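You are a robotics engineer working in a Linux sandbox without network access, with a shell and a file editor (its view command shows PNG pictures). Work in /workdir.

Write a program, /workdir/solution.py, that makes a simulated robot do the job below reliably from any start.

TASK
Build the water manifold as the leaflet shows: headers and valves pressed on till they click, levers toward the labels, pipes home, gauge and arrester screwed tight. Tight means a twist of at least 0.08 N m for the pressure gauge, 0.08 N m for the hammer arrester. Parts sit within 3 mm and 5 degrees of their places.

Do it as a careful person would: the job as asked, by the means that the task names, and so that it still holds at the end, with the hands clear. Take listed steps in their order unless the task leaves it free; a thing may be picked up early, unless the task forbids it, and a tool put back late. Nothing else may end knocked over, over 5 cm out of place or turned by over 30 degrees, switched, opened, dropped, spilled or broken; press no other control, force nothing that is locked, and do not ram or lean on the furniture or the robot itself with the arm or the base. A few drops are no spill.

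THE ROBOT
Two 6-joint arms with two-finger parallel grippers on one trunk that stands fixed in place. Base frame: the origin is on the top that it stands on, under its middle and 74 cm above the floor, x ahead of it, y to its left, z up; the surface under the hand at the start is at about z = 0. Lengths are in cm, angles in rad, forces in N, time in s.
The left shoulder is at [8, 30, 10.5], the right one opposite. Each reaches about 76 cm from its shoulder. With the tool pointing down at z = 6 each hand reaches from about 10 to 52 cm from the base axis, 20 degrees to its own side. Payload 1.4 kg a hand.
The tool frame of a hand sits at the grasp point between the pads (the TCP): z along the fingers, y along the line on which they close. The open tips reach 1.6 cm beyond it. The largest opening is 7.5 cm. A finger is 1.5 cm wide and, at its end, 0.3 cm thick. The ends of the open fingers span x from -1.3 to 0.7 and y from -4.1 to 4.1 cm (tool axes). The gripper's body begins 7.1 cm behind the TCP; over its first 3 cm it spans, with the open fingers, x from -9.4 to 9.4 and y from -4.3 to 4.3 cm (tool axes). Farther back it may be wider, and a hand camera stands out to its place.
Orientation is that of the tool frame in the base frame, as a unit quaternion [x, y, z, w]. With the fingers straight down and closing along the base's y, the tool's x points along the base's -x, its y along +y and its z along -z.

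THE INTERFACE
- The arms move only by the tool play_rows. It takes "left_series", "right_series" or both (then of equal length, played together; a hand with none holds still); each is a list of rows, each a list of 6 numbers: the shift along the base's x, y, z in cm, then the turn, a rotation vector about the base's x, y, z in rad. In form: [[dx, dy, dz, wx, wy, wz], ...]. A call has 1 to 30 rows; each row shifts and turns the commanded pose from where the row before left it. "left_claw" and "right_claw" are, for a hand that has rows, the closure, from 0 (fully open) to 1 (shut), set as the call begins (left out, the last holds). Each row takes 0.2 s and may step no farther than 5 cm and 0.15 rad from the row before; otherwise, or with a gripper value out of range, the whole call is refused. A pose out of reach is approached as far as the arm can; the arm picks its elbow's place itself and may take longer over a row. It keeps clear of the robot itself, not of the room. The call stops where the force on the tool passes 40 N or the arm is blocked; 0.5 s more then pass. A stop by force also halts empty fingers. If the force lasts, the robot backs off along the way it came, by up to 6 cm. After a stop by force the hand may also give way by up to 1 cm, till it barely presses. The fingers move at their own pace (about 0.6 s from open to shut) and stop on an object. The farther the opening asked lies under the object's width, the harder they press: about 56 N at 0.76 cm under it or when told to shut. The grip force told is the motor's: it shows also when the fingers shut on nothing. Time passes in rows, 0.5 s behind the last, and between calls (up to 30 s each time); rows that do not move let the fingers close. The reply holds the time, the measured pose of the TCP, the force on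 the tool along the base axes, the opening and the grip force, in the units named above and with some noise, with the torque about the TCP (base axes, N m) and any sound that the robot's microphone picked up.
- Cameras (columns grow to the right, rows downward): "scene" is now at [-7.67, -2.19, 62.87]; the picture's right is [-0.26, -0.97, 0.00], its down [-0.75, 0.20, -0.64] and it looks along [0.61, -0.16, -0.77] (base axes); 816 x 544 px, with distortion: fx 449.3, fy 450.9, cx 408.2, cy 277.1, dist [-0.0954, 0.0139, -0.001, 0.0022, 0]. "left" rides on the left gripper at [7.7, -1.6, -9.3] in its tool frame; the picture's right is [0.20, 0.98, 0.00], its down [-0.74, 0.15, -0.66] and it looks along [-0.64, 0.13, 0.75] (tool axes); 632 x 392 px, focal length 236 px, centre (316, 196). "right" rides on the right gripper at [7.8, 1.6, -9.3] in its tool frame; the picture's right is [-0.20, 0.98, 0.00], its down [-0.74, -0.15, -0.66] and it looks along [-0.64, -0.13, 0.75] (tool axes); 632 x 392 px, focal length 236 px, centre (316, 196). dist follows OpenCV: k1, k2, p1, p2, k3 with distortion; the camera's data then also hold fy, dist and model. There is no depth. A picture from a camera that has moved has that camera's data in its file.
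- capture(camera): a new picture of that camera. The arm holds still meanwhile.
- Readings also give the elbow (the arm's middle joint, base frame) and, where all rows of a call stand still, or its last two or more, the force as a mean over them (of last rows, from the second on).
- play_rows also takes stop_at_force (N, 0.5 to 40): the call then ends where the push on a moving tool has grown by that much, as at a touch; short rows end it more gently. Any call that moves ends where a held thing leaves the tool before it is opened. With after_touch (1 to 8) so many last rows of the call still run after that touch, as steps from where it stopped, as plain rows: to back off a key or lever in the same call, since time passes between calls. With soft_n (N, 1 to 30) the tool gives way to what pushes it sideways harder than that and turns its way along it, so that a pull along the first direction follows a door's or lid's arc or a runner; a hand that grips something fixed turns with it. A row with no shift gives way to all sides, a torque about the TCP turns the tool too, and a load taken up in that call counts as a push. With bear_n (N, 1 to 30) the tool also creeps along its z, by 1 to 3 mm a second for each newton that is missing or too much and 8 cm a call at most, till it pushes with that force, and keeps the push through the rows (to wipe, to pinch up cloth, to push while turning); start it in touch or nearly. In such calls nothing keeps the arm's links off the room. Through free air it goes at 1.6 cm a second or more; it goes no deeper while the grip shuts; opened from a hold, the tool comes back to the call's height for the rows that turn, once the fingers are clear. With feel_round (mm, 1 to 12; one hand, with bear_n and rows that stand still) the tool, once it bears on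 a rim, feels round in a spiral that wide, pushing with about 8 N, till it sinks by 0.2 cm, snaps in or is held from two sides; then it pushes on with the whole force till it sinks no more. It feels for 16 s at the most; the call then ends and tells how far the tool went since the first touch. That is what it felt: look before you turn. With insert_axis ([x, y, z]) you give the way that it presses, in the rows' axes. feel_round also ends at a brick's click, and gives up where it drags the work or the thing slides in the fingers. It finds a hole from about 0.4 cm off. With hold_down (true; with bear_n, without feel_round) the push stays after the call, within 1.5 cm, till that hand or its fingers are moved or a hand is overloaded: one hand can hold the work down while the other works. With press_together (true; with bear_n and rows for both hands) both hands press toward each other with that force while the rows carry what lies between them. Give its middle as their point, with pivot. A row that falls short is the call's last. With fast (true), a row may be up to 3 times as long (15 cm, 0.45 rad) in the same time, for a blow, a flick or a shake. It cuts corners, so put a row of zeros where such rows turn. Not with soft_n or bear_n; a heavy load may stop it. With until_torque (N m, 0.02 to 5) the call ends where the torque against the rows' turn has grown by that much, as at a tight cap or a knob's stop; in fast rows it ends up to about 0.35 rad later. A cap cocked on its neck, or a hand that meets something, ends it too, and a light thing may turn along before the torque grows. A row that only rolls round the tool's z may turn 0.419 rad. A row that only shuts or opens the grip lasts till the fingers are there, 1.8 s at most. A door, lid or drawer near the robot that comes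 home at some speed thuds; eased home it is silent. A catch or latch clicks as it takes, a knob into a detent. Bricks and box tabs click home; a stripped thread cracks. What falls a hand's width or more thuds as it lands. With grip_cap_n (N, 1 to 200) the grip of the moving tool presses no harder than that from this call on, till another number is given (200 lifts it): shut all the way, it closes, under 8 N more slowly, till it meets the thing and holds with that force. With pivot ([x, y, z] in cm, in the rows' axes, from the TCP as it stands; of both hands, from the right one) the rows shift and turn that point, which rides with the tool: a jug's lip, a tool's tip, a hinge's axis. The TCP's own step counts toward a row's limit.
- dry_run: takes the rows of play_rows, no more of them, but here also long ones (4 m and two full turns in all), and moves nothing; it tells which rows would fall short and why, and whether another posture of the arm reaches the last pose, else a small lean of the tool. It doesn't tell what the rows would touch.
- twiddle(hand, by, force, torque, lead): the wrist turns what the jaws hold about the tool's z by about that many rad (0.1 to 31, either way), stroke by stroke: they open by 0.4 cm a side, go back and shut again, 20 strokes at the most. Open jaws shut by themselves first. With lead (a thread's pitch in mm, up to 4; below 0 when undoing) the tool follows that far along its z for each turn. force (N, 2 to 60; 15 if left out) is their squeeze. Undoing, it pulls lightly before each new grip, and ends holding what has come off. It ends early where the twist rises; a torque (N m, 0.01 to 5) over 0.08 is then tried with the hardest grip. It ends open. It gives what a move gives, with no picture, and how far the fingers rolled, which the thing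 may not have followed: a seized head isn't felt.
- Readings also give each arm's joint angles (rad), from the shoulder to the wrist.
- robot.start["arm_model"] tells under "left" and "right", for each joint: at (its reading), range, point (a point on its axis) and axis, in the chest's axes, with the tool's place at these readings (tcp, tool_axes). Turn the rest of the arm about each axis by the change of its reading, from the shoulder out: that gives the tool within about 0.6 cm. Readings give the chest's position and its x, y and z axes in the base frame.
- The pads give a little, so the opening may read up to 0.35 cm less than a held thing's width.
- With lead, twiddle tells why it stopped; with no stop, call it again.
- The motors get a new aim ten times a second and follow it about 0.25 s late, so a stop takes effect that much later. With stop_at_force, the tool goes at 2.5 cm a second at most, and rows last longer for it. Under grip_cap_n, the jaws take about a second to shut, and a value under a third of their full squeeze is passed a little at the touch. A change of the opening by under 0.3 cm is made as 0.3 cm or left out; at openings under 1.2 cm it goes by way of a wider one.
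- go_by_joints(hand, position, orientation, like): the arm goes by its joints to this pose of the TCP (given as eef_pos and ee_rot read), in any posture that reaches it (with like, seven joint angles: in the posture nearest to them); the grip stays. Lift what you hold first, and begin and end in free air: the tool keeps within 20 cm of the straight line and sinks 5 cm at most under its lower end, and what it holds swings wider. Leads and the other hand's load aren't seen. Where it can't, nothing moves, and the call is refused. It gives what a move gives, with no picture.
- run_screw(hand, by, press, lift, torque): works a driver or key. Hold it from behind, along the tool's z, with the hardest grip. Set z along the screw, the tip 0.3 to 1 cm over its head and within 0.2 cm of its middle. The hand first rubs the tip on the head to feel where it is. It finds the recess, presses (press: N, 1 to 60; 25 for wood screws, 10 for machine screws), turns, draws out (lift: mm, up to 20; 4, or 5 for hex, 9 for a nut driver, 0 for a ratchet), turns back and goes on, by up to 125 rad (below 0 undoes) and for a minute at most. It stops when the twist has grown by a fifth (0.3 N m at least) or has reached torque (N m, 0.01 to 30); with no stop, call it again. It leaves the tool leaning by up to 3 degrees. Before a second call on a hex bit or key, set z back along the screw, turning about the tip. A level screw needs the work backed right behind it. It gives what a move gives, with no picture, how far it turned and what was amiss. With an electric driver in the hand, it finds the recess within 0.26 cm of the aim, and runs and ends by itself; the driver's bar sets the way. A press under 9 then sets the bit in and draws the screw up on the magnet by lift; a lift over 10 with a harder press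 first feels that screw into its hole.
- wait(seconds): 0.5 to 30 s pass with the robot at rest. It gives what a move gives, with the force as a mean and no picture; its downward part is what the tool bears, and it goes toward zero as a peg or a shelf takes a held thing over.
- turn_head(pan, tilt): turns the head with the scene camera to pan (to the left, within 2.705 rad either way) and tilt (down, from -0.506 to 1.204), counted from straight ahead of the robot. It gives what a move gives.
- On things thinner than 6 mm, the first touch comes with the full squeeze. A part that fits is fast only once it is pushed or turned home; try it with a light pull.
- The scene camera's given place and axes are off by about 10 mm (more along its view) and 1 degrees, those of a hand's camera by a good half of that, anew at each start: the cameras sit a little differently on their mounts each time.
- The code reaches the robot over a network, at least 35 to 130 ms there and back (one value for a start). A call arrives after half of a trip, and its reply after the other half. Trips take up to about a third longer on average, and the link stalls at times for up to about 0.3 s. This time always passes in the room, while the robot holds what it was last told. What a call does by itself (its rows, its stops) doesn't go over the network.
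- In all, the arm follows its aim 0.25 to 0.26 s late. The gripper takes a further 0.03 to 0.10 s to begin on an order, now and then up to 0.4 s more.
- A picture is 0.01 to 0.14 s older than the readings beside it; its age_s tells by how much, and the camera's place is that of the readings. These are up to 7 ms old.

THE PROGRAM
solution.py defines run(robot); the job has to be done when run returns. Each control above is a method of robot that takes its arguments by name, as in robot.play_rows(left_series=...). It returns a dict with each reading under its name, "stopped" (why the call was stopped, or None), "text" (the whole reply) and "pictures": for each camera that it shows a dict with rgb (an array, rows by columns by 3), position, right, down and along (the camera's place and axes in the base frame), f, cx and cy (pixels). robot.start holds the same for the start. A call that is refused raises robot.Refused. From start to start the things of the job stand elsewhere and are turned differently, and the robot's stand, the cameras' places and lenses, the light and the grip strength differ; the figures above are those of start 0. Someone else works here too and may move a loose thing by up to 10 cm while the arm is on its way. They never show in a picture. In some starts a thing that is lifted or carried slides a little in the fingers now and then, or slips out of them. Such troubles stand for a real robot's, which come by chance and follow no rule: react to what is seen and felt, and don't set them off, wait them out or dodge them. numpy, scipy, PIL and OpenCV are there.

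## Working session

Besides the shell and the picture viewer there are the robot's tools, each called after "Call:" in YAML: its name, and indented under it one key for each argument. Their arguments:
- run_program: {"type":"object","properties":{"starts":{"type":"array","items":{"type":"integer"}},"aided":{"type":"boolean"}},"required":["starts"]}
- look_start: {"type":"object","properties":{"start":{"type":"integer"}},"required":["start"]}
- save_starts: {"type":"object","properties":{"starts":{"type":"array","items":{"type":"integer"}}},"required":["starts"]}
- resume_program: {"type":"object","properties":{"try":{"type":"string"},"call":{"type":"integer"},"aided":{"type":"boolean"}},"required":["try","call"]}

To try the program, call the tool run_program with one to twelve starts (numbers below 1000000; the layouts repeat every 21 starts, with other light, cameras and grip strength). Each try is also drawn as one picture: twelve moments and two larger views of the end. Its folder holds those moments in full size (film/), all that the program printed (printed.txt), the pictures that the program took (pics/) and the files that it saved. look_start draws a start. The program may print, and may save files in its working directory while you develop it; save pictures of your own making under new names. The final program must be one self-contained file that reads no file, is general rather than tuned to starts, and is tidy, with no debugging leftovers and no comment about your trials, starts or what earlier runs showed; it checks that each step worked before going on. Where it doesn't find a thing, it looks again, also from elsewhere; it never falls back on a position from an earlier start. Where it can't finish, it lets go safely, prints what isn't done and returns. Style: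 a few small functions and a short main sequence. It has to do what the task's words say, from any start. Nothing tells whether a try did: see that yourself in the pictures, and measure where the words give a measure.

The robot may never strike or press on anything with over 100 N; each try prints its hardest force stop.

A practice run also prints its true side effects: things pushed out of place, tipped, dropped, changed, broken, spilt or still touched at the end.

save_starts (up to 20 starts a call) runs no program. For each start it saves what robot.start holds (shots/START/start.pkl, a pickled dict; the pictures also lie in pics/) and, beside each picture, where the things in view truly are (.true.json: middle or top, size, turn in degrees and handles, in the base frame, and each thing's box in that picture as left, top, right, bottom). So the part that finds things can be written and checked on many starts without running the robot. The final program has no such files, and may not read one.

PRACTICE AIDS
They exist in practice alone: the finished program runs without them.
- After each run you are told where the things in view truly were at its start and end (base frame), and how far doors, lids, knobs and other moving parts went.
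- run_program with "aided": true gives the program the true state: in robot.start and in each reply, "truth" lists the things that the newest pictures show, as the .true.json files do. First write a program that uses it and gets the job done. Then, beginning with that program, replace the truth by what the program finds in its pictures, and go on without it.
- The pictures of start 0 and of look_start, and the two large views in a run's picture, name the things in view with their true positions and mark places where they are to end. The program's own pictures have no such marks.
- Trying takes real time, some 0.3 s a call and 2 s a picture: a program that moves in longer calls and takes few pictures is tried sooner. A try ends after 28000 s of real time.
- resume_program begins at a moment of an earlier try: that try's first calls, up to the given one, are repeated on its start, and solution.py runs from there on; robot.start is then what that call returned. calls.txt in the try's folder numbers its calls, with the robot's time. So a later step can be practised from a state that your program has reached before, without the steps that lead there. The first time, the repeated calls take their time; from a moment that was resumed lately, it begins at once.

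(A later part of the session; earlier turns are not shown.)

```bash
cd /workdir; cat src/50_arm.py src/55_seats.py src/60_bench.py
```

```text
# ---------------------------------------------------------------- the arms

OPEN = 7.5
BAND = np.array([0.0075, 0.0186, 0.018, 0.0185, 0.017, 0.0125])  # how far friction lets each joint trail its aim
STIFFNESS = np.array([8000, 8000, 8000, 1000, 1000, 1000])  # N cm a rad
PARKED = {"left": np.array([-0.55, 0.0, 1.75, 1.35, np.pi / 2, 0]), "right": np.array([-1.65, 0.35, 1.4, 1.35, np.pi / 2, 0])}


class Setback(Exception):
    """A step didn't work out."""


class Arm:
    """One arm. Postures q are joint angles as they are read; poses are true ones, as far as they are known."""

    def __init__(self, robot, hand):
        self.robot, self.hand = robot, hand
        self.base, self.bias = HERE, np.zeros(6)
        self.tare = 1.0  # what the arm's own weight adds, in N at the tool; sag is the rest of it, in each joint
        self.hold(None)
        self.clicked, self.shunned = False, []  # shunned are postures in which something went wrong
        self.note(robot.start)
        self.told_mount = self.mount = inv(self.told) @ View(robot.start["pictures"][hand]).T
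        self.relax()

    def listen(self, reply):
        heard = [line for line in reply["text"].splitlines() if line.startswith("heard")]
        self.clicked |= any("snap" in line or "click" in line for line in heard)
        return reply

    def note(self, reply):
        self.reply, self.width = self.listen(reply), reply[self.hand + "_width"]
        self.told = pose(Rotation.from_quat(reply[self.hand + "_ee_rot"]).as_matrix(), reply[self.hand + "_eef_pos"])

    @property
    def q(self):
        return inverse(self.hand, self.told)

    @property
    def pose(self):
        return self.pose_at(self.q)

    def pose_at(self, q):
        return self.base @ forward(self.hand, q + self.bias)

    def posture_for(self, T):
        return inverse(self.hand, inv(self.base) @ T) - self.bias

    def shape(self, q, first_link=0):
        """The arm in a posture as a scene: the hand, what it holds, and the links from first_link on."""
        T, joints = links(self.hand, q + self.bias)
        T, joints = self.base @ T, apply(self.base, [joints[0] - 7 * EZ, *joints])
        load = [(self.held.kind.body, T @ self.held.T)] if self.held else []
        bones = [(body, frame(a, b - a, np.cross(b - a, (1, 2, 0.1)))) for body, a, b in zip(LINKS, joints, joints[1:])]
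        return [(hand_body(round(self.width, 1)), T), *load, *bones[first_link:]]

    def capture(self):
        """A picture from the hand's camera, placed in the tool's frame."""
        view = View(self.listen(self.robot.capture(camera=self.hand))["pictures"][self.hand])
        self.told, view.T = view.T @ inv(self.told_mount), self.mount
        return view

    def lead(self, q, point=(0, 0, 0)):
        """How far its aim must lead each of the soft joints to hold up one newton at a point of the tool's frame."""
        heights = forward(self.hand, q + 1e-4 * np.eye(7, 6))[:, 2] @ np.r_[point, 1]
        return (heights[:6] - heights[6]) / 1e-4 / STIFFNESS

    def band(self, q):
        """How far friction lets the joints trail their aims in a posture; it grows with the load on them."""
        load = 0.17 * self.held.kind.weight * abs(self.lead(q)) if self.held else np.zeros(6)
        return BAND + (0, max(0.0193 * np.sin(q[1]), -0.006) + load[1], load[2], 0, 0, 0)

    def aim_for(self, q, push=0.0):
        """The command that keeps the arm in a posture, bearing its load and pushing down with a force."""
        load = self.held.kind.weight * self.lead(q, self.held.place) if self.held else 0
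        aim = q + load + (self.tare - push) * self.lead(q) + self.sag
        return forward(self.hand, np.clip(aim, Q_LOW + 0.01, Q_HIGH - 0.01))

    def relax(self):
        """Aims the arm afresh at where it is, so that it presses on nothing."""
        self.aim = self.aim_for(self.q)
        try:
            self.note(self.robot.go_by_joints(hand=self.hand, position=self.aim[:3, 3].tolist(),
                                              orientation=Rotation.from_matrix(self.aim[:3, :3]).as_quat().tolist()))
        except self.robot.Refused:
            self.aim = self.told

    def rows(self, rows, **options):
        """Plays rows; returns why they were stopped, if they were."""
        self.note(self.robot.play_rows(**{self.hand + "_series": np.asarray(rows, float).tolist()}, **options))
        return self.reply["stopped"]

    def play(self, postures, push=0.0):
        """Aims at these postures one after the other."""
        aims = [self.aim_for(q, push) for q in postures]
        while aims:
            rows = []
            while aims and len(rows) < 30:
                step = step_between(self.aim, aims[0])
                count = 1 + int(max(norm(step[:3]) / 4.8, norm(step[3:]) / 0.145))
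                rows.append(step / count)
                self.aim = aims.pop(0) if count == 1 else pose(rot(rows[-1][3:]) @ self.aim[:3, :3], self.aim[:3, 3] + rows[-1][:3])
            stopped = self.rows(rows)
            if stopped or "out of reach" in self.reply["text"]:
                self.relax()
            if stopped:
                raise Setback(stopped)

    def follow(self, route, pace=1.0, push=0.0):
        """Goes smoothly through the postures of a route, leading each joint by its friction."""
        route = np.array([self.q, *np.clip(route, Q_LOW + 0.02, Q_HIGH - 0.02)])
        lengths = np.r_[0, np.cumsum(abs(np.diff(route, axis=0) * (1.2, 1.2, 1, 0.8, 0.8, 0.7)).max(1) + 1e-6)]
        count = 3 + int(lengths[-1] / (0.075 * pace))
        at = lengths[-1] * (1 - np.cos(np.pi * np.arange(count + 1) / count)) / 2
        path = np.column_stack([np.interp(at, lengths, joint) for joint in route.T])
        way = np.diff(path, axis=0) / np.diff(at)[:, None] * min(lengths[-1], 0.2)
        self.play([q + 0.95 * self.band(q) * np.tanh(v / 0.006) for q, v in zip(path[1:], way)], push)

    def slide(self, T):
        """Goes to a pose along a straight line, as far as that is within reach."""
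        here = self.pose
        step = step_between(here, T)
        self.follow([self.posture_for(pose(rot(k * step[3:]) @ here[:3, :3], here[:3, 3] + k * step[:3]))
                     for k in (0.2, 0.4, 0.6, 0.8, 1)], 0.6)

    def settle(self, T, free=True, shake=1.5, swings=7, push=0.0):
        """Gets to a near pose exactly: a dying tremble frees the joints from their friction. In free air, what it
        still misses by is put down to the arm's weight."""
        goal = self.posture_for(T)
        if leeway(goal) < -0.05:
            raise Setback("out of reach")
        band = self.band(goal)
        tremble = np.outer(np.linspace(shake, 0.85, swings) * (-1) ** np.arange(swings), 1.15 * band * (1, 1, -1, 1, 1, 1))
        self.play([*(goal + np.repeat(tremble, 2, 0)), goal], push)
        if free:
            miss, lead = goal - self.q, self.lead(goal)
            extra = 0.5 * (miss / band ** 2) @ lead / ((lead / band ** 2) @ lead)
            self.tare = np.clip(self.tare + extra, -1, 3.5)
            self.sag = np.clip(self.sag + 0.7 * miss - extra * lead, -0.04, 0.04)

    def lower(self, T, push=0.0):
        """Goes down to a pose at which it may touch something; returns by how much it misses."""
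        self.slide(backed(T, 0.2))
        for _ in range(3):
            self.settle(T, False, 1.15, 4, push)
            if norm((self.pose - T)[:3, 3]) < 0.2:
                break
        return norm((self.pose - T)[:3, 3])

    def jiggle(self, poses):
        """Goes slowly through near poses, trembling a different way at each, so that a part finds its hole."""
        aims, signs = [], hadamard(8)[:, 1:7]
        for k, q in enumerate(self.posture_for(np.array(poses))):
            aims += 2 * [q + 1.25 * self.band(q) * signs[k // 2 % 8] * (-1) ** k]
        self.play([*aims, q])

    def arrive(self, T, within):
        """Settles at a pose in free air, again if it misses."""
        for _ in range(4):
            self.settle(T, True, 1.2, 4)
            if norm((self.pose - T)[:3, 3]) < within:
                return
        raise Setback("the %s hand doesn't get to its place" % self.hand)

    def hold(self, part, grip=None):
        """Notes what the fingers hold: a Part with its pose in the tool's frame. anchor is that pose before any slip."""
        self.held, self.anchor, self.grip, self.sag = part, part and part.T, grip, np.zeros(6)

    def set_width(self, width, **options):
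        self.rows([np.zeros(6)], **{self.hand + "_claw": float(np.clip(1 - width / OPEN, 0, 1))}, **options)


def backed(T, distance):
    """Tool poses drawn back upward, square to the line on which the fingers close."""
    up, back = EZ - T[..., 2:3, 1] * T[..., :3, 1], np.array(T)
    back[..., :3, 3] += distance * up / norm(up, axis=-1, keepdims=True)
    return back


def calibrate(arm, sightings):
    """Fits the joints' offsets, the arm's stand and its camera's mount to pictures of the plate."""
    def errors(x):
        base, mount = shift(x[6:9]) @ turn(x[9:12], (30, -10, 0)), arm.finger_mount @ shift(x[12:15]) @ turn(x[15:])
        off = [s.weight @ step_between(s.plate, base @ forward(arm.hand, s.q + x[:6]) @ mount @ s.seen) for s in sightings]
        return np.concatenate([x / spread, *off]), base, mount

    spread = np.r_[[0.04] * 6, 1, 1, 0.3, 0.004, 0.004, 0.015, [0.08] * 3, [0.006] * 3]
    x = least_squares(lambda x: errors(x)[0], np.zeros(18), x_scale=spread, loss="soft_l1", f_scale=2).x
    arm.bias, (_, arm.base, arm.mount) = x[:6], errors(x)


# ---------------------------------------------------------------- the job, in the leaflet's order

NUT_SEAT, VALVE_SEAT, PIPE_SEAT = 3.3, 3.38, 8.05
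# How far above its seat each family meets the rim, and under which height it has entered for sure.
ENTRY = {"header": (2.72, 1.4), "gauge": (1.0, 0.7), "arrester": (1.05, 0.72), "valve": (2.25, 1.7), "pipe": (2.1, 1.2)}


def outlet(kind, row, number, height):
    return Part(kind, shift((row, FIRST_OUTLET - PITCH * number, height)))


STEPS = [[outlet(HOT, HOT_ROW, 0, 0), outlet(COLD, COLD_ROW, 0, 0)],
         [Part(ARRESTER, shift((HOT_ROW, FIRST_OUTLET + stud_at(2), NUT_SEAT))),
          Part(GAUGE, shift((COLD_ROW, FIRST_OUTLET + stud_at(4), NUT_SEAT)))],
         [outlet(RED_VALVE, HOT_ROW, k, VALVE_SEAT) for k in range(2)],
         [outlet(BLUE_VALVE, COLD_ROW, k, VALVE_SEAT) for k in range(4)],
         [*(outlet(RED_PIPE, HOT_ROW, k, PIPE_SEAT) for k in range(2)),
          *(outlet(BLUE_PIPE, COLD_ROW, k, PIPE_SEAT) for k in range(3)), outlet(WHITE_PIPE, COLD_ROW, 3, PIPE_SEAT)]]
SEATS = [seat for step in STEPS for seat in step]


# ---------------------------------------------------------------- the bench

KINDS = (COLD, HOT, GAUGE, ARRESTER, BLUE_VALVE, RED_VALVE, BLUE_PIPE, RED_PIPE, WHITE_PIPE)
TABLE = Body([(WOOD, box((0, 58), (-65, 45), (-3, 0)))])


class Bench:
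    """The robot, and what is known of the things before it."""

    def __init__(self, robot):
        self.robot, self.arms = robot, [Arm(robot, hand) for hand in SIDE]
        self.plate, self.built = None, PLATE.body
        self.mounted, self.loose = [], []
        self.looks = []  # the postures and spots of the close looks since the last grip
        self.slack = {}  # nuts that are on their studs but not tight, and how far each has been turned

    def fixed(self):
        return [(body, self.plate) for body in (*FIXTURES, PLATE.body)] + [(p.kind.body, self.plate @ p.T) for p in self.mounted]

    def add(self, part):
        """Notes a part as mounted; its pose is in the plate's frame. Plate and headers are the cameras' landmark."""
        self.mounted.append(part)
        self.built = joined([p for p in self.mounted if p.kind.family == "header"])

    def done(self, seat):
        return seat in self.mounted and seat not in self.slack

    def needs(self, kind):
        return sum(seat.kind is kind and seat not in self.mounted for seat in SEATS)

    def misses(self, kind):
        return sum(part.kind is kind for part in self.loose) < self.needs(kind)

    def before_landmark(self):
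        return [(p.kind.body, self.plate @ p.T) for p in self.mounted if p.kind.family != "header"] + [
            (p.kind.body, p.T) for p in self.loose]

    def things(self, without=None):
        return self.fixed() + [(part.kind.body, part.T) for part in self.loose if part is not without]

    def obstacles(self, arm, without=None):
        """All that an arm may run into."""
        other = self.arms[arm is self.arms[0]]
        return self.things(without) + other.shape(other.q) + TRUNK

    def ground(self, pts):
        """The height of the table, board or plate under points."""
        x, y, _ = abs(apply(inv(self.plate), pts)).T
        return np.select([(x < 10) & (y < 18), (x < 17.5) & (y < 44)], [PLATE_TOP, BOARD_TOP], 0.0)

    def on_table(self, pts):
        x, y, _ = apply(inv(self.plate), pts).T
        return (x > -36) & (x < 36) & (abs(y) < 58)


def joined(parts):
    return Body(PLATE.body.solids + [(colour, apply(p.T, pts)) for p in parts for colour, pts in p.kind.body.solids])


def head_picture(bench):
    return View(bench.robot.capture(camera="scene")["pictures"]["scene"])


def find_plate(bench):
    """Finds the mounting plate, turning the head if need be. It lies level, which the picture is put right by."""
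    for pan in (None, 0.0, -0.6, 0.6):
        if pan is not None:
            bench.robot.turn_head(pan=pan, tilt=0.9)
        view = head_picture(bench).balance([(TABLE, HERE)])
        arms = [piece for arm in bench.arms for piece in arm.shape(arm.q)]
        rough = suspects(view, [PLATE], arms, lambda p: 0 * p[:, 0] + PLATE_TOP - 0.4, lambda p: TABLE.gap(p) < 4, 3)
        for part in sorted((f.part for f in weigh(view, rough, arms)), key=lambda p: -p.match)[:1]:
            seen = fit(view, PLATE.body, part.T, arms, (2, 2, 2, 0.03, 0.03, 0.1))
            if seen.match > 0.6:
                eye = view.T[:3, 3]
                T = turn(np.cross(seen.T[:3, 2], EZ), eye) @ seen.T
                bench.plate = frame(np.r_[T[:2, 3], PLATE_TOP], EZ, T[:3, 0])
                return
    raise Setback("the mounting plate can't be found")


def head_view(bench):
    """A picture from the head, placed by the plate in it, and the arms that are in the way."""
    arms = [piece for arm in bench.arms for piece in arm.shape(arm.q)]
    view = head_picture(bench).balance(bench.fixed() + arms)
    seen = track(view, bench.built, bench.plate, arms + bench.before_landmark(), (1.5, 1.5, 1.5, 0.03, 0.03, 0.03))
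    if seen.match > 0.45:
        view.T = bench.plate @ inv(seen.T) @ view.T
    return view, arms


def hand_view(bench, arm):
    """A picture from a hand, placed by the arm's pose, and the fingers and load that are in the way."""
    view = arm.capture()
    view.T = arm.pose @ arm.mount
    hand = [(finger_body(round(arm.width, 2)), arm.pose)] + arm.shape(arm.q, 4)[1:]
    return view.balance(bench.things() + hand), hand


def update(bench, view, hidden, region, lost=None):
    """Brings the list of loose parts up to date with a picture, within a region. Pipes are looked for in their rack
    and where they were last seen, unless their kind is the lost one."""
    blockers = bench.fixed() + hidden
    racked = [Part(kind, bench.plate @ shift(hole)) for kind in KINDS if kind.family == "pipe" for hole in RACK_HOLES]
    hints = [part for part in bench.loose + racked if in_sight(view, part, blockers) > 0.5]
    unseen = [part for part in bench.loose if part not in hints]
    others = blockers + [(part.kind.body, part.T) for part in unseen]
    kinds = [kind for kind in KINDS if bench.needs(kind) and (kind.family != "pipe" or kind is lost)]
    found = recognise(view, hints + suspects(view, kinds, others, bench.ground, bench.on_table), others)
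    found = [replace(part, T=grounded(bench, view, part)) for part in found if bench.needs(part.kind) and region(part.place)
             and in_sight(view, part, blockers) > 0.4 and not any(overlap(part, other) for other in unseen)]

    def gone(part):
        return region(part.place) and in_sight(view, part, blockers) > 0.7 and (
            norm(part.place - view.T[:3, 3]) < 27 or colour_match(view, part, blockers).agreement < 0.3)

    bench.loose = found + [part for part in bench.loose if not any(overlap(part, new) for new in found) and not gone(part)]
    return found


def grounded(bench, view, part):
    """A part's pose, moved along the line of sight until it touches what it rests on."""
    corners, ray = apply(part.T, part.kind.body.verts), unit(part.place - view.T[:3, 3])
    height = (corners[:, 2] - bench.ground(corners + 0.15 * (part.place - corners))).min()
    return shift(ray * height / max(-ray[2], 0.5)) @ part.T if abs(height) < 0.7 else part.T


def in_sight(view, part, blockers):
    """The share of a part that a picture should show."""
    pts = apply(part.T, core_points(part.kind)[0])
    uv = view.project(pts)
    return np.mean(view.inside(uv) & (view.cast(blockers, uv)[0] > apply(inv(view.T), pts)[:, 2] - 0.5))


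# ---------------------------------------------------------------- getting about

def room(arm, q, obstacles, enough):
    return clearance(arm.shape(q, 3), obstacles, enough)


def raised(arm, q, height):
    """A posture like q with the hand higher up; it draws back and leans out where it has to."""
    T = arm.pose_at(q)
    inward = unit(np.r_[6, -30 * SIDE[arm.hand], T[2, 3]] - T[:3, 3])
    postures = arm.posture_for(np.array([shift(height * EZ + back * inward) @ T for back in range(0, 30, 2)]))
    postures = postures[postures[:, 2] > FORE_BEND + 0.4]
    return np.clip(postures[0], Q_LOW + 0.05, Q_HIGH - 0.05) if len(postures) else q


def shortfall(arm, route, obstacles, limit):
    """By how much a route comes closer to things than it should; near its ends it may come closer."""
    steps = [np.linspace(a, b, 2 + int(abs(b - a).max() / 0.06))[1:] for a, b in zip(route, route[1:])]
    postures, worst = np.vstack(steps), 0.0
    ends = [(q, room(arm, q, obstacles, 2.5)) for q in (route[0], route[-1])]
    for q in postures[np.argsort(abs(np.arange(len(postures)) - len(postures) / 2))]:
        need = min(2.5, *(gap - 0.4 + 7 * abs(q - end).max() for end, gap in ends))
        worst = max(worst, need - room(arm, q, obstacles, need))
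        if worst >= limit:
            break
    return worst


def travel(bench, arm, goal):
    """Takes an arm to a posture along the lowest route that is clear."""
    start, obstacles, best, least = arm.q, bench.obstacles(arm), None, 1.5
    for a, b in ((0, 0), (4, 4), (0, 7), (7, 0), (8, 8), (13, 5), (5, 13), (13, 13), (19, 19), (26, 26)):
        route = [start, raised(arm, start, a) if a else start, raised(arm, goal, b) if b else goal, goal]
        short = shortfall(arm, route, obstacles, least)
        if short < least:
            best, least = route, short
        if least < 0.01:
            break
    arm.shunned.append(goal)
    if best is None:
        raise Setback("no clear way for the %s arm" % arm.hand)
    arm.follow(best[1:])
    if abs(arm.q - goal).max() > 0.06:
        arm.relax()
        arm.follow([goal])
    arm.shunned.pop()


def park(bench, arm):
    if abs(arm.q - PARKED[arm.hand]).max() > 0.1:
        travel(bench, arm, PARKED[arm.hand])


def viewpoints(arm, target, offset):
    """Postures that have a target at an offset in the tool's frame, with how far from upright the camera sees it."""
    leans = [np.zeros(3)] + [tilt * DEG * rot(k * 45 * DEG * EZ)[0] for tilt in (20, 40, 55) for k in range(8)]
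    poses = np.array([pose(rot(lean) @ rot(k * 30 * DEG * EZ) @ DOWN, target) @ inv(shift(offset))
                      for lean in leans for k in range(12)])
    postures, eyes = arm.posture_for(poses), (poses @ arm.mount)[:, :3, 3] - target
    ok = leeway(postures) > 0.1
    return postures[ok], np.arccos(eyes[ok, 2] / norm(eyes[ok], axis=1))


def learn_mount(bench, arm):
    """Finds how the hand's camera really sits, from the open fingers in its picture."""
    view, fingers = arm.capture(), Body(finger_body(round(arm.width, 2)).solids[:6])
    view.balance([(body, inv(arm.pose) @ T) for body, T in bench.fixed()] + [(fingers, HERE)])
    palm = [(Body(finger_body(round(arm.width, 2)).solids[6:]), HERE)]
    fits = [fit(view, fingers, HERE, palm, (1, 1, 1, 0.005, 0.005, 0.005), (16, 10, 6, 4, 3, 2, 2), start=shift(p))
            for p in ((0, 0, 0), (0.6, 0, -0.6), (-0.6, 0, 0.6), (0, 0, -1))]
    best = max(fits, key=lambda f: f.match)
    arm.finger_mount = arm.mount = inv(best.T) @ arm.mount
    return best.match


def learn_arm(bench, arm, count=7):
    """Looks at the plate from several postures to learn where the hand really is."""
    targets = apply(bench.plate, [(-3, y - 5 * SIDE[arm.hand], 0) for y in (-5, 5)])
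    postures = np.vstack([q[slant < 60 * DEG] for q, slant in (viewpoints(arm, p, (-1, 0, 16)) for p in targets)])
    postures = postures[(leeway(postures) > 0.2) & (abs(postures[:, 5]) < 1.6)]
    obstacles, sightings, tried = bench.obstacles(arm), [], []
    while len(sightings) < count:
        if len(tried) > 2 * count or not len(postures):
            raise Setback("the %s hand's camera can't make out the plate" % arm.hand)
        novelty = np.min([norm((postures - q) * (2, 2, 2, 1, 1, 0.5), axis=1) for q in tried], 0) if tried else 0
        k = np.argmax(novelty - 0.15 * norm(postures - arm.q, axis=1))
        goal, postures = postures[k], np.delete(postures, k, 0)
        if room(arm, goal, obstacles, 4.5) < 4.5:
            continue
        tried.append(goal)
        try:
            travel(bench, arm, goal)
        except Setback:
            continue
        view, hand = hand_view(bench, arm)
        others = hand + bench.before_landmark()
        rough = track(view, bench.built, bench.plate, others, (3, 3, 3, 0.1, 0.1, 0.1), 50 if len(sightings) < 3 else 20)
        seen = fit(view, bench.built, rough.T, others, (3, 3, 3, 0.1, 0.1, 0.1), pivot=bench.plate[:3, 3])
        if seen.match > 0.55 and seen.count > 100:
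            doubt = np.linalg.inv(seen.info + 1e-3 * np.eye(6)) + np.diag([0.12] * 3 + [0.006] * 3) ** 2
            sightings.append(SimpleNamespace(q=arm.q, plate=bench.plate, seen=inv(view.T) @ seen.T,
                                             weight=np.linalg.inv(np.linalg.cholesky(doubt))))
            calibrate(arm, sightings)
```

```bash
cd /workdir; cat src/70_plan.py dev/hooks.py
```

```text
# ---------------------------------------------------------------- choosing grips

LIFT, PLAY = 4.0, 0.3  # how far above a grip the hand starts; the least play between an open finger and a part
SPINS = np.array([turn(k * 30 * DEG * EZ) for k in range(12)])


class Relief:
    """A scene as seen from above: at each level, how far each cell is from anything that reaches higher."""
    CORNER, CELL, SIZE = np.array([-8, -76, -0.15], np.float32), np.float32([0.2, 0.2, 0.15]), np.array([380, 680, 150])

    def __init__(self, scene):
        self.heights = np.zeros(self.SIZE[:2], np.float32)
        for body, T in scene:
            corners = self.cells(apply(T, body.verts))
            patch = tuple(slice(lo, hi + 1) for lo, hi in zip(corners.min(0)[:2], corners.max(0)[:2]))
            xy = self.CORNER[:2] + self.CELL[:2] * (np.moveaxis(np.mgrid[patch], 0, -1).reshape(-1, 2) + 0.5)
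            eye = np.r_[xy.mean(0), 3000]
            far, _ = body.cast(apply(inv(T), eye), (np.c_[xy, 0 * xy[:, 0]] - eye) / 3000 @ T[:3, :3])
            self.heights[patch] = np.maximum(self.heights[patch], (3000 - far).reshape(self.heights[patch].shape))
        levels = self.CORNER[2] + self.CELL[2] * (np.arange(self.SIZE[2]) + 0.2)
        self.free = np.stack([np.float16(np.minimum(cv2.distanceTransform(np.uint8(self.heights < z), cv2.DIST_L2, 5), 50))
                              for z in levels], -1)

    def cells(self, pts):
        return np.clip((np.float32(pts) - self.CORNER) / self.CELL, 0, self.SIZE - 1).astype(np.int32)

    def room(self, pts):
        """How far these points could move sideways before meeting something."""
        return (self.free[tuple(np.moveaxis(self.cells(pts), -1, 0))] - 0.5) * self.CELL[0]


def handles(kind):
    """Where a kind may be gripped: middle, closing line, width, cost, and whether it can be fitted by that grip."""
    def line(bearing):
        return rot(bearing * DEG * EZ)[:, 0]

    if kind.family == "header":
        outlets, middle = (4, -8.6) if kind is COLD else (2, -3.2)
        along = np.arange(0, 1 - PITCH * outlets, -PITCH / 2)
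        return [*(((0, y, 1.6), EX, 2.8, 0.15 * abs(y - middle), abs(y - middle) < 3.5) for y in along),
                *(((0, y, 1.6), EZ, 2.8, 0.5 + 0.15 * abs(y - middle), False) for y in along[1::2]),
                *(((0, y, 4.6), EY, 1.56, 0.5 + 0.15 * abs(y - middle), False) for y in along[::2])]
    if kind.family == "valve":
        return [((0, 0, 5.4), EY, 2.32, 0, True), ((0, 0, 3.4), EZ, 6.8, 2.5, False),
                *(((0, 0, 5.4), line(b), 2.32, 0.5, False) for b in (60, 120)),
                *(((0, 0, z), line(b), 2.32, cost, False) for z, cost in ((0.7, 1.5), (1.5, 0.8)) for b in (13, 50, 90, 130, 167)),
                *(((-0.53, -0.01 * b, z), line(b), 3.42, cost + abs(b) / 20 - 0.5, False) for b in (-25, -10, 10, 25)
                  for z, cost in ((3.0, 0.4), (3.9, 0), (4.9, 0), (5.9, 0.8)))]
    return {"gauge": [((0, 0, 3.5), EY, 5.0, 0, True), ((0, 0, 0.65), EY, 1.95, 0.6, False), ((0, 1.5, 3.5), EZ, 2.2, 1, False)],
            "arrester": [((0, 0, z), EY, 2.48, cost, z > 4) for z, cost in ((3.2, 0.4), (4.8, 0), (6.6, 0.1))],
            "pipe": [((0, 0, z), EY, 1.6, cost, z > 5) for z, cost in ((4, 0.2), (5.6, 0), (7.4, 0.1))]}[kind.family]


@lru_cache(None)
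def hand_points(width):
    """Points all over a hand, closest together at the fingertips."""
    body = hand_body(round(width + 2 * PLAY, 2))
    grid = np.mgrid[-9:9.1:1.8, -5.4:5.5:1.8, -6.5:-15:-1.8].reshape(3, -1).T
    kept = [*body.verts[:48]]
    for p in np.vstack([body.verts, body.wire, grid[body.gap(grid) < 0]]):
        if norm(np.array(kept) - p, axis=1).min() > 0.8 - 0.12 * p[2]:
            kept.append(p)
    return np.float32(np.unique(kept, axis=0))


@dataclass
class Grip:
    """A way to hold a part: the tool's pose in the part's frame, and the handle's middle and width."""
    T: np.ndarray
    middle: tuple
    width: float
    cost: float
    fits: bool


@lru_cache(None)
def grips(kind):
    """All the grips on a kind, in one list for each width."""
    found = {}
    for (middle, line, width, cost, fits), flip, lean, (depth, extra) in product(
            handles(kind), (1, -1), range(-180, 180, 9), ((-0.4, 0), (0.3, 0.3), (0.7, 0.5), (1.05, 1.2))):
        y = flip * line
        z = rot(lean * DEG * y) @ (EX if line is EZ else -EZ)
        T = frame(middle - depth * z, z, np.cross(y, z))
        if kind.body.gap(apply(T, hand_points(width)), 0.2).min() > 0.12:
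            found.setdefault(width, []).append(Grip(T, middle, width, cost + extra, fits and abs(lean) <= 45))
    return list(found.values())


def placed(poses, pts):
    return pts @ np.float32(poses[:, :3, :3].transpose(0, 2, 1)) + np.float32(poses[:, None, :3, 3])


@lru_cache(999)
def handy_grips(kind, group, up):
    """Which grips of a group come from above and slide onto the part freely, when 'up' in its frame points up;
    and which of these wouldn't if the hand were a little off."""
    def free(tools):
        ok = np.arange(len(tools))
        for height in (0.8, 1.7, 2.8, LIFT):
            pts = placed(inv(R) @ backed(tools[ok], height), hand_points(some[0].width))
            ok = ok[kind.body.gap(pts.reshape(-1, 3), 0.2).reshape(pts.shape[:2]).min(1) > 0.1]
        return np.isin(np.arange(len(tools)), ok)

    some, R = grips(kind)[group], inv(frame((0, 0, 0), up, np.array([0.3, 0.5, 0.1])))
    tools = R @ np.array([grip.T for grip in some])
    handy = np.nonzero((tools[:, 2, 2] < -np.cos(64 * DEG)) & (abs(tools[:, 2, 1]) < 0.6))[0]
    handy = handy[free(tools[handy])]
    return handy, ~(free(tools[handy] @ shift(0.5 * EX)) & free(tools[handy] @ shift(-0.5 * EX)))


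def same_poses(part):
    """The poses that a part can't be told apart in."""
    flips = [HERE, turn(np.pi * EX, part.kind.body.mid)] if part.kind.family == "pipe" else [HERE]
    return [part.T @ flip @ spin for flip in flips for spin in (SPINS if part.kind.round else [HERE])]


def resting_places(bench, relief, part, held, count=200):
    """Poses, with their costs, in which a part may be put down: on free and level spots. As a last resort, a held
    part may be let go of just above such a spot, whichever way up it is."""
    spots = apply(bench.plate, [(x, y, 0) for x in (-22, -13.7, -7, -1.5, 4, 10) for y in range(-40, 51, 5)])
    spots[:, 2] = bench.ground(spots)
    costs = 0.15 * np.maximum(8 - relief.room(spots + EZ), 0) + 0.01 * norm(spots - part.place, axis=1)
    costs += 0.02 * norm(spots - apply(bench.plate, (-12, -4, 0)), axis=1)
    rests = [(R, 0, 0.5 * (R is not UPRIGHT)) for R in part.kind.rests if not any(R is shaky for shaky in SHAKY)]
    body, found, used = part.kind.body, [], []
    for k in np.argsort(costs):
        if len(found) < count and sum(norm(spots[k] - spot) < 9 for spot in used) < 2:
            before = len(found)
            for (R, height, extra), spin in product(rests + [(pose(part.T[:3, :3]), 1, 80)] * held, SPINS):
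                T = shift(spots[k]) @ spin @ shift(-np.r_[apply(R, body.mid)[:2], apply(R, body.verts)[:, 2].min() - height]) @ R
                pts = apply(T, body.wire[::7]) * (1, 1, 0) + (spots[k, 2] + 0.3) * EZ
                if relief.room(pts).min() > 1.5 and (bench.ground(pts + 0.1 * (pts - spots[k])) == spots[k, 2]).all():
                    found.append((T, costs[k] + extra))
            used += [spots[k]] * (len(found) > before)
    return found


def elbow_room(arm, postures, hand):
    """How far a hand's points keep from its own upper arm and the stand, as the robot itself reckons it."""
    tools, (shoulder, elbow, *_) = links(arm.hand, postures)
    pts, along = placed(tools, hand), (elbow - shoulder)[:, None] / UPPER
    t = np.clip(((pts - shoulder[:, None]) * along).sum(2), 0, UPPER)
    upper = norm(pts - shoulder[:, None] - t[..., None] * along, axis=2) - np.interp(t, (1, 5), (3.9, 2.8))
    stand = [body.gap(pts.reshape(-1, 3), 0).reshape(t.shape) - 1 for body, _ in TRUNK[1:3]]
    return np.min([upper, *stand], (0, 2))


def grip_costs(arm, relief, tools, width, least_leeway):
    """What each of these tool poses costs an arm, and how much wider than the part the fingers may open there."""
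    cost, slack = np.full(len(tools), np.inf), np.zeros(len(tools))
    at, above = arm.posture_for(tools), arm.posture_for(backed(tools, LIFT))
    spare = np.minimum(leeway(at), leeway(above) + 0.03)
    ok = np.nonzero((spare > least_leeway) & (tools[:, 2, 2] < -np.cos(64 * DEG)) & (abs(tools[:, 2, 1]) < 0.6))[0]
    hand = hand_points(width)
    margin = np.clip(-0.08 * hand[:, 2], 0, 0.7)
    for some in (slice(None, None, 7), slice(None)):
        room = (relief.room(placed(tools[ok], hand[some]) - margin[some, None] * np.float32(EZ)) - margin[some]).min(1)
        ok, room = ok[room > 0.1], room[room > 0.1]
    reach = norm(tools[ok, :2, 3] - (6, -30 * SIDE[arm.hand]), axis=1)
    cramp, near = np.zeros(len(ok)), reach < 25
    cramp[near] = np.maximum(3 - elbow_room(arm, at[ok][near], hand), 0)
    stretch = np.maximum(reach - 50, 0) / 4 + 8 * np.maximum(FORE_BEND + 0.7 - above[ok, 2], 0)
    slack[ok] = 2 * PLAY + np.clip(room - PLAY, 0, 1.4)
    cost[ok] = (5 * np.maximum(0.25 - spare[ok], 0) + stretch + 0.5 * cramp ** 2 + 99 * (cramp > 2.7)
                + 0.7 / np.minimum(room + PLAY, 2) + sum(np.maximum(2 - 4 * norm(above[ok] - q, axis=1), 0) for q in arm.shunned))
    cost += 0.6 * (np.arccos(np.clip(-tools[:, 2, 2], -1, 1)) / (45 * DEG)) ** 2 + 3 * tools[:, 2, 1] ** 2
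    return np.where(cost < 99, cost, np.inf), slack


def plan(bench, part, seat, holder=None):
    """The first move of the best way to get a part to its seat, by as many as three grips; None if there is none.
    With no seat it ends at a resting place. With a holder it begins with that arm's grip, and ends wherever it can."""
    kind, relief = part.kind, Relief(bench.things(part)[1:] + TRUNK)
    starts = [part.T] if holder else same_poses(part)
    ends = same_poses(Part(kind, bench.plate @ seat.T))[:len(SPINS)] if seat else []
    places = [(T, 0) for T in starts] + resting_places(bench, relief, part, bool(holder)) + [(T, 0) for T in ends]
    number = np.arange(len(places))
    is_start, is_end = number < len(starts), number >= len(places) - len(ends)
    groups = [(arm, some, k) for arm in bench.arms for k, some in enumerate(grips(kind))]
    groups += [(holder, [replace(holder.grip, T=inv(holder.held.T))], None)] if holder else []
    ways, tables = [(arm, grip) for arm, some, _ in groups for grip in some], []
    for arm, some, k in groups:
        tools, table = np.array([grip.T for grip in some]), np.full((2, len(places), len(some)), np.inf, np.float32)
        for p, (T, extra) in enumerate(places):
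            handy, snug = ([0], 0) if k is None else handy_grips(kind, k, tuple(T[2, :3].round(2)))
            least = (0.07 if is_start[p] or is_end[p] else 0.15) / (2 if k is None else 1)
            table[:, p, handy] = grip_costs(arm, relief, T @ tools[handy], some[0].width, least)
            table[0, p, handy] += extra / 2 + snug
        tables.append(table)
    cost, slack = np.concatenate(tables, 2)
    cost += [grip.cost / 2 for _, grip in ways]
    cost[np.ix_(is_end, [not grip.fits for _, grip in ways])] = np.inf
    if holder:
        cost[0], cost[0, -1] = np.inf, 0
    moves = cheapest_moves(cost, is_start, np.where(is_end, 0, np.where(is_start | bool(seat and not holder), np.inf, 50)))
    for a, g, b in moves:
        arm, grip = ways[g]
        width, release = np.minimum(grip.width + slack[[a, b], g], OPEN).tolist()
        return SimpleNamespace(arm=arm, grip=grip, start=places[a][0], goal=places[b][0], final=is_end[b], width=width,
                               release=release, cost=cost[a, g], steps=len(moves))


def cheapest_moves(cost, is_start, finish):
    """The cheapest chain of (place, grip, next place); cost has a row for each place, and finish is the cost of ending there."""
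    onward, tables = finish, []
    for _ in range(3):
        by_grip = (cost[np.isfinite(onward)] + onward[np.isfinite(onward), None]).min(0)
        tables.append((onward, by_grip))
        from_place = (cost + by_grip).min(1) + 2
        onward = np.where(is_start, np.inf, np.minimum(finish, from_place))
    place, moves = np.argmin(np.where(is_start, from_place, np.inf)), []
    left = from_place[place] if is_start[place] else np.inf
    while left < finish[place]:
        onward, by_grip = tables.pop()
        grip = np.argmin(cost[place] + by_grip)
        moves.append((place, grip, np.argmin(cost[:, grip] + onward)))
        place = moves[-1][2]
        left = onward[place]
    return moves
# ---- dev hooks
import pickle as _pk, time as _tm, os as _os, traceback as _tb
np.set_printoptions(precision=2, suppress=True, linewidth=200)
_log = open('log.txt', 'w'); _S = SimpleNamespace(t=0, n=0, pic=0, truth=None, bench=None, views=[], calls=0)
def LOG(*a):
    print('%6.1f c%d p%d' % (_S.t, _S.calls, _S.pic), *[('%.2f' % x if isinstance(x, (float, np.floating)) else x) for x in a], file=_log, flush=True)
def err(A, B):
    e = step_between(A, B); return '[%s|%s]' % (' '.join('%.2f' % x for x in e[:3]), ' '.join('%.1f' % x for x in e[3:] / DEG))
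class Spy:
    def __init__(s, r):
        s.r = r; s.start = dict(r.start); s.Refused = r.Refused
        if 'left' not in s.start.get('pictures', {}): s.start['pictures'] = {h: r.capture(camera=h)['pictures'][h] for h in ('left', 'right')}
    def __getattr__(s, name):
        f = getattr(s.r, name)
        def g(**kw):
            out = f(**kw); _S.t = out.get('time', _S.t); _S.calls += 1
            if name == 'capture': _S.pic += 1; _S.truth = out.get('truth')
            extra = [l for l in out['text'].split('\n') if l and not l.startswith(('left_', 'right_', 'chest', 'head', 'time', 'left joints', 'right joints', 'truth'))]
            extra = [l for l in extra if not l.startswith('stops so far')]
            if extra and name != 'capture': LOG('   say', name, ' / '.join(extra)[:300])
            return out
        return g
def wrap(name, after, owner=None):
    f = getattr(owner, name) if owner else globals()[name]
    def g(*a, **k):
        t0 = _tm.process_time(); out = f(*a, **k); after(out, _tm.process_time() - t0, *a, **k); return out
    if owner: setattr(owner, name, g)
    else: globals()[name] = g
def keep(tag, view, **kw):
    d = dict(tag=tag, rgb=np.uint8(view.rgb), focal=view.focal, centre=view.centre, T=view.T, truth=_S.truth, t=_S.t, **kw); b = _S.bench
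    if b: d.update(plate=b.plate, mounted=[(p.kind.name, p.T) for p in b.mounted], loose=[(p.kind.name, p.T) for p in b.loose], arms=[dict(q=a.q, pose=a.pose, width=a.width, base=a.base, bias=a.bias, mount=a.mount, held=a.held and (a.held.kind.name, a.held.T)) for a in b.arms])
    _pk.dump(d, open('view%03d.pkl' % _S.pic, 'wb'))
wrap('__init__', lambda o, dt, s, r: setattr(_S, 'bench', s), Bench)
wrap('hand_view', lambda o, dt, b, arm: keep(arm.hand, o[0]))
wrap('head_view', lambda o, dt, b: keep('scene', o[0]))
wrap('track', lambda o, dt, v, body, T, *a, **k: LOG('   track', len(body.solids), 'm', o.match, 'n', o.count, err(T, o.T), 'cpu', dt))
wrap('learn_mount', lambda o, dt, b, arm: LOG('mount', arm.hand, o, err(arm.told_mount, arm.mount)))
wrap('calibrate', lambda o, dt, arm, s: LOG('calib', arm.hand, len(s), arm.bias / DEG, err(HERE, arm.base), err(arm.finger_mount, arm.mount), 'cpu', dt))
wrap('travel', lambda o, dt, b, arm, q: LOG(' travel', arm.hand, arm.pose[:3, 3], 'miss', err(arm.pose_at(q), arm.pose), 'cpu', dt))
def _wt(arm):
    if not arm.held: return 0.0
    q = arm.q; a0 = inverse(arm.hand, arm.aim_for(q)) - arm.sag - q
    return float((inverse(arm.hand, arm.aim) - q)[:4] * STIFFNESS[:4] / BAND[:4] ** 2 / STIFFNESS[:4] @ a0[:4] / (a0[:4] / BAND[:4] ** 2 @ a0[:4]) * arm.held.kind.weight)
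wrap('settle', lambda o, dt, arm, T, *a, **k: LOG(' settle', arm.hand, 'miss', err(T, arm.pose), 'F', arm.reply[arm.hand + '_force'], 'tare', arm.tare), Arm)
wrap('update', lambda o, dt, *a, **k: LOG('update', 'cpu', dt, '; '.join('%s %s %.2f' % (p.kind.name[:9], p.place.round(1), p.match) for p in o)))
def _desc(m):
    if not m: return 'NONE'
    T = m.start @ m.grip.T; G = m.goal @ m.grip.T
    return '%s steps %d h%s w%.1f/%.1f tilt %.0f->%.0f to %s up%.0f cost %.1f' % (m.arm.hand, m.steps, np.round(m.grip.middle, 1), m.width, m.release, angle(T[:3, 2], -EZ) / DEG, angle(G[:3, 2], -EZ) / DEG, m.goal[:3, 3].round(0), m.goal[2, 2], m.cost)
wrap('plan', lambda o, dt, b, part, seat, *a: LOG('PLAN', part.kind.name, part.place, _desc(o), 'cpu', dt))
wrap('set_width', lambda o, dt, arm, w, **k: LOG(' width', w, '->', arm.width, 'grip', arm.reply[arm.hand + '_finger_force']), Arm)
def _true_of(kind, near):
    W = _S.bench.plate @ inv(shift((36.3, -10, PLATE_TOP)))
    c = [(norm(apply(W, t['centre']) - near), apply(W, t['centre']), t) for t in _S.truth or [] if t['name'] == kind.name]
    return min(c, key=lambda x: x[0]) if c else None
def _held(o, dt, b, arm, *a):
    p = apply(arm.pose @ arm.held.T, arm.held.kind.body.mid); t = _true_of(arm.held.kind, p)
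    if t: LOG('   held est-true', p - t[1], 'true', t[2]['centre'], 'yaw', t[2]['yaw'], 'tilt', t[2]['tilt'])
wrap('look_at_load', _held)
def _left(o, dt, b, arm, move, seat):
    p = apply(b.plate @ seat.T, seat.kind.body.mid); t = _true_of(seat.kind, p)
    if t: LOG('DONE', seat.kind.name, 'true-seat', t[1] - p, 'true', t[2]['centre'], 'yaw', t[2]['yaw'], 'tilt', t[2]['tilt'], t[2]['foot_top_z'])
wrap('fit_on', _left); wrap('screw_tight', lambda o, dt, b, seat: _left(o, dt, b, 0, 0, seat))
def _ck(o, dt, b, *a):
    if any(x.held for x in b.arms): return
    _pk.dump(dict(plate=b.plate, mounted=[SEATS.index(p) for p in b.mounted], loose=[(p.kind.name, p.T, p.match, p.sure) for p in b.loose], pic=_S.pic, calls=_S.calls,
        arms=[{k: v for k, v in vars(x).items() if k not in ('robot', 'reply')} for x in b.arms], slack={SEATS.index(k): v for k, v in b.slack.items()}, rest={k: v for k, v in vars(b).items() if k not in ('robot', 'arms', 'plate', 'built', 'mounted', 'loose', 'slack')}), open('ck%d.pkl' % _S.calls, 'wb')); LOG('CK', _S.calls)
wrap('advance', _ck)
_prepare = prepare
def prepare(b):
    robot = b.robot
    if robot.start['time'] < 1:
        _prepare(b); LOG('STOCK', [k.name for k in KINDS if b.misses(k)], len(b.loose)); _ck(0, 0, b); return
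    c = [d for f in open('/workdir/dev/resume.txt').read().split() for d in [_pk.load(open('/workdir/runs/' + f, 'rb'))]]
    d = min(c, key=lambda d: sum(norm(a['told'][:3, 3] - robot.start[a['hand'] + '_eef_pos']) for a in d['arms']))
    vars(b).update(d['rest']); b.plate = d['plate']
    _S.calls, _S.pic = d['calls'], d['pic']
    b.slack = {SEATS[k]: v for k, v in d['slack'].items()}
    for k in d['mounted']: b.add(SEATS[k])
    b.loose = [Part([k for k in KINDS if k.name == n][0], *r) for n, *r in d['loose']]
    for x, a in zip(b.arms, d['arms']): vars(x).update({k: v for k, v in a.items() if k not in ('told', 'aim', 'width')})
_advance = advance
def advance(b, step):
    if step and _S.t - _S.last > 700: LOG('TIMEOUT'); raise KeyboardInterrupt
    n = len(b.mounted) - len(b.slack); _advance(b, step)
    if len(b.mounted) - len(b.slack) > n: _S.last = _S.t
_stand_clear = stand_clear
def stand_clear(b):
    import sys
    if sys.exc_info()[0] is not KeyboardInterrupt: _stand_clear(b)
_run = run
def run(robot):
    _S.last = robot.start['time'] + 200
    try: _run(Spy(robot))
    except BaseException: LOG(_tb.format_exc()); print(_tb.format_exc()[-300:])
    LOG('cpu total', _tm.process_time())
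```

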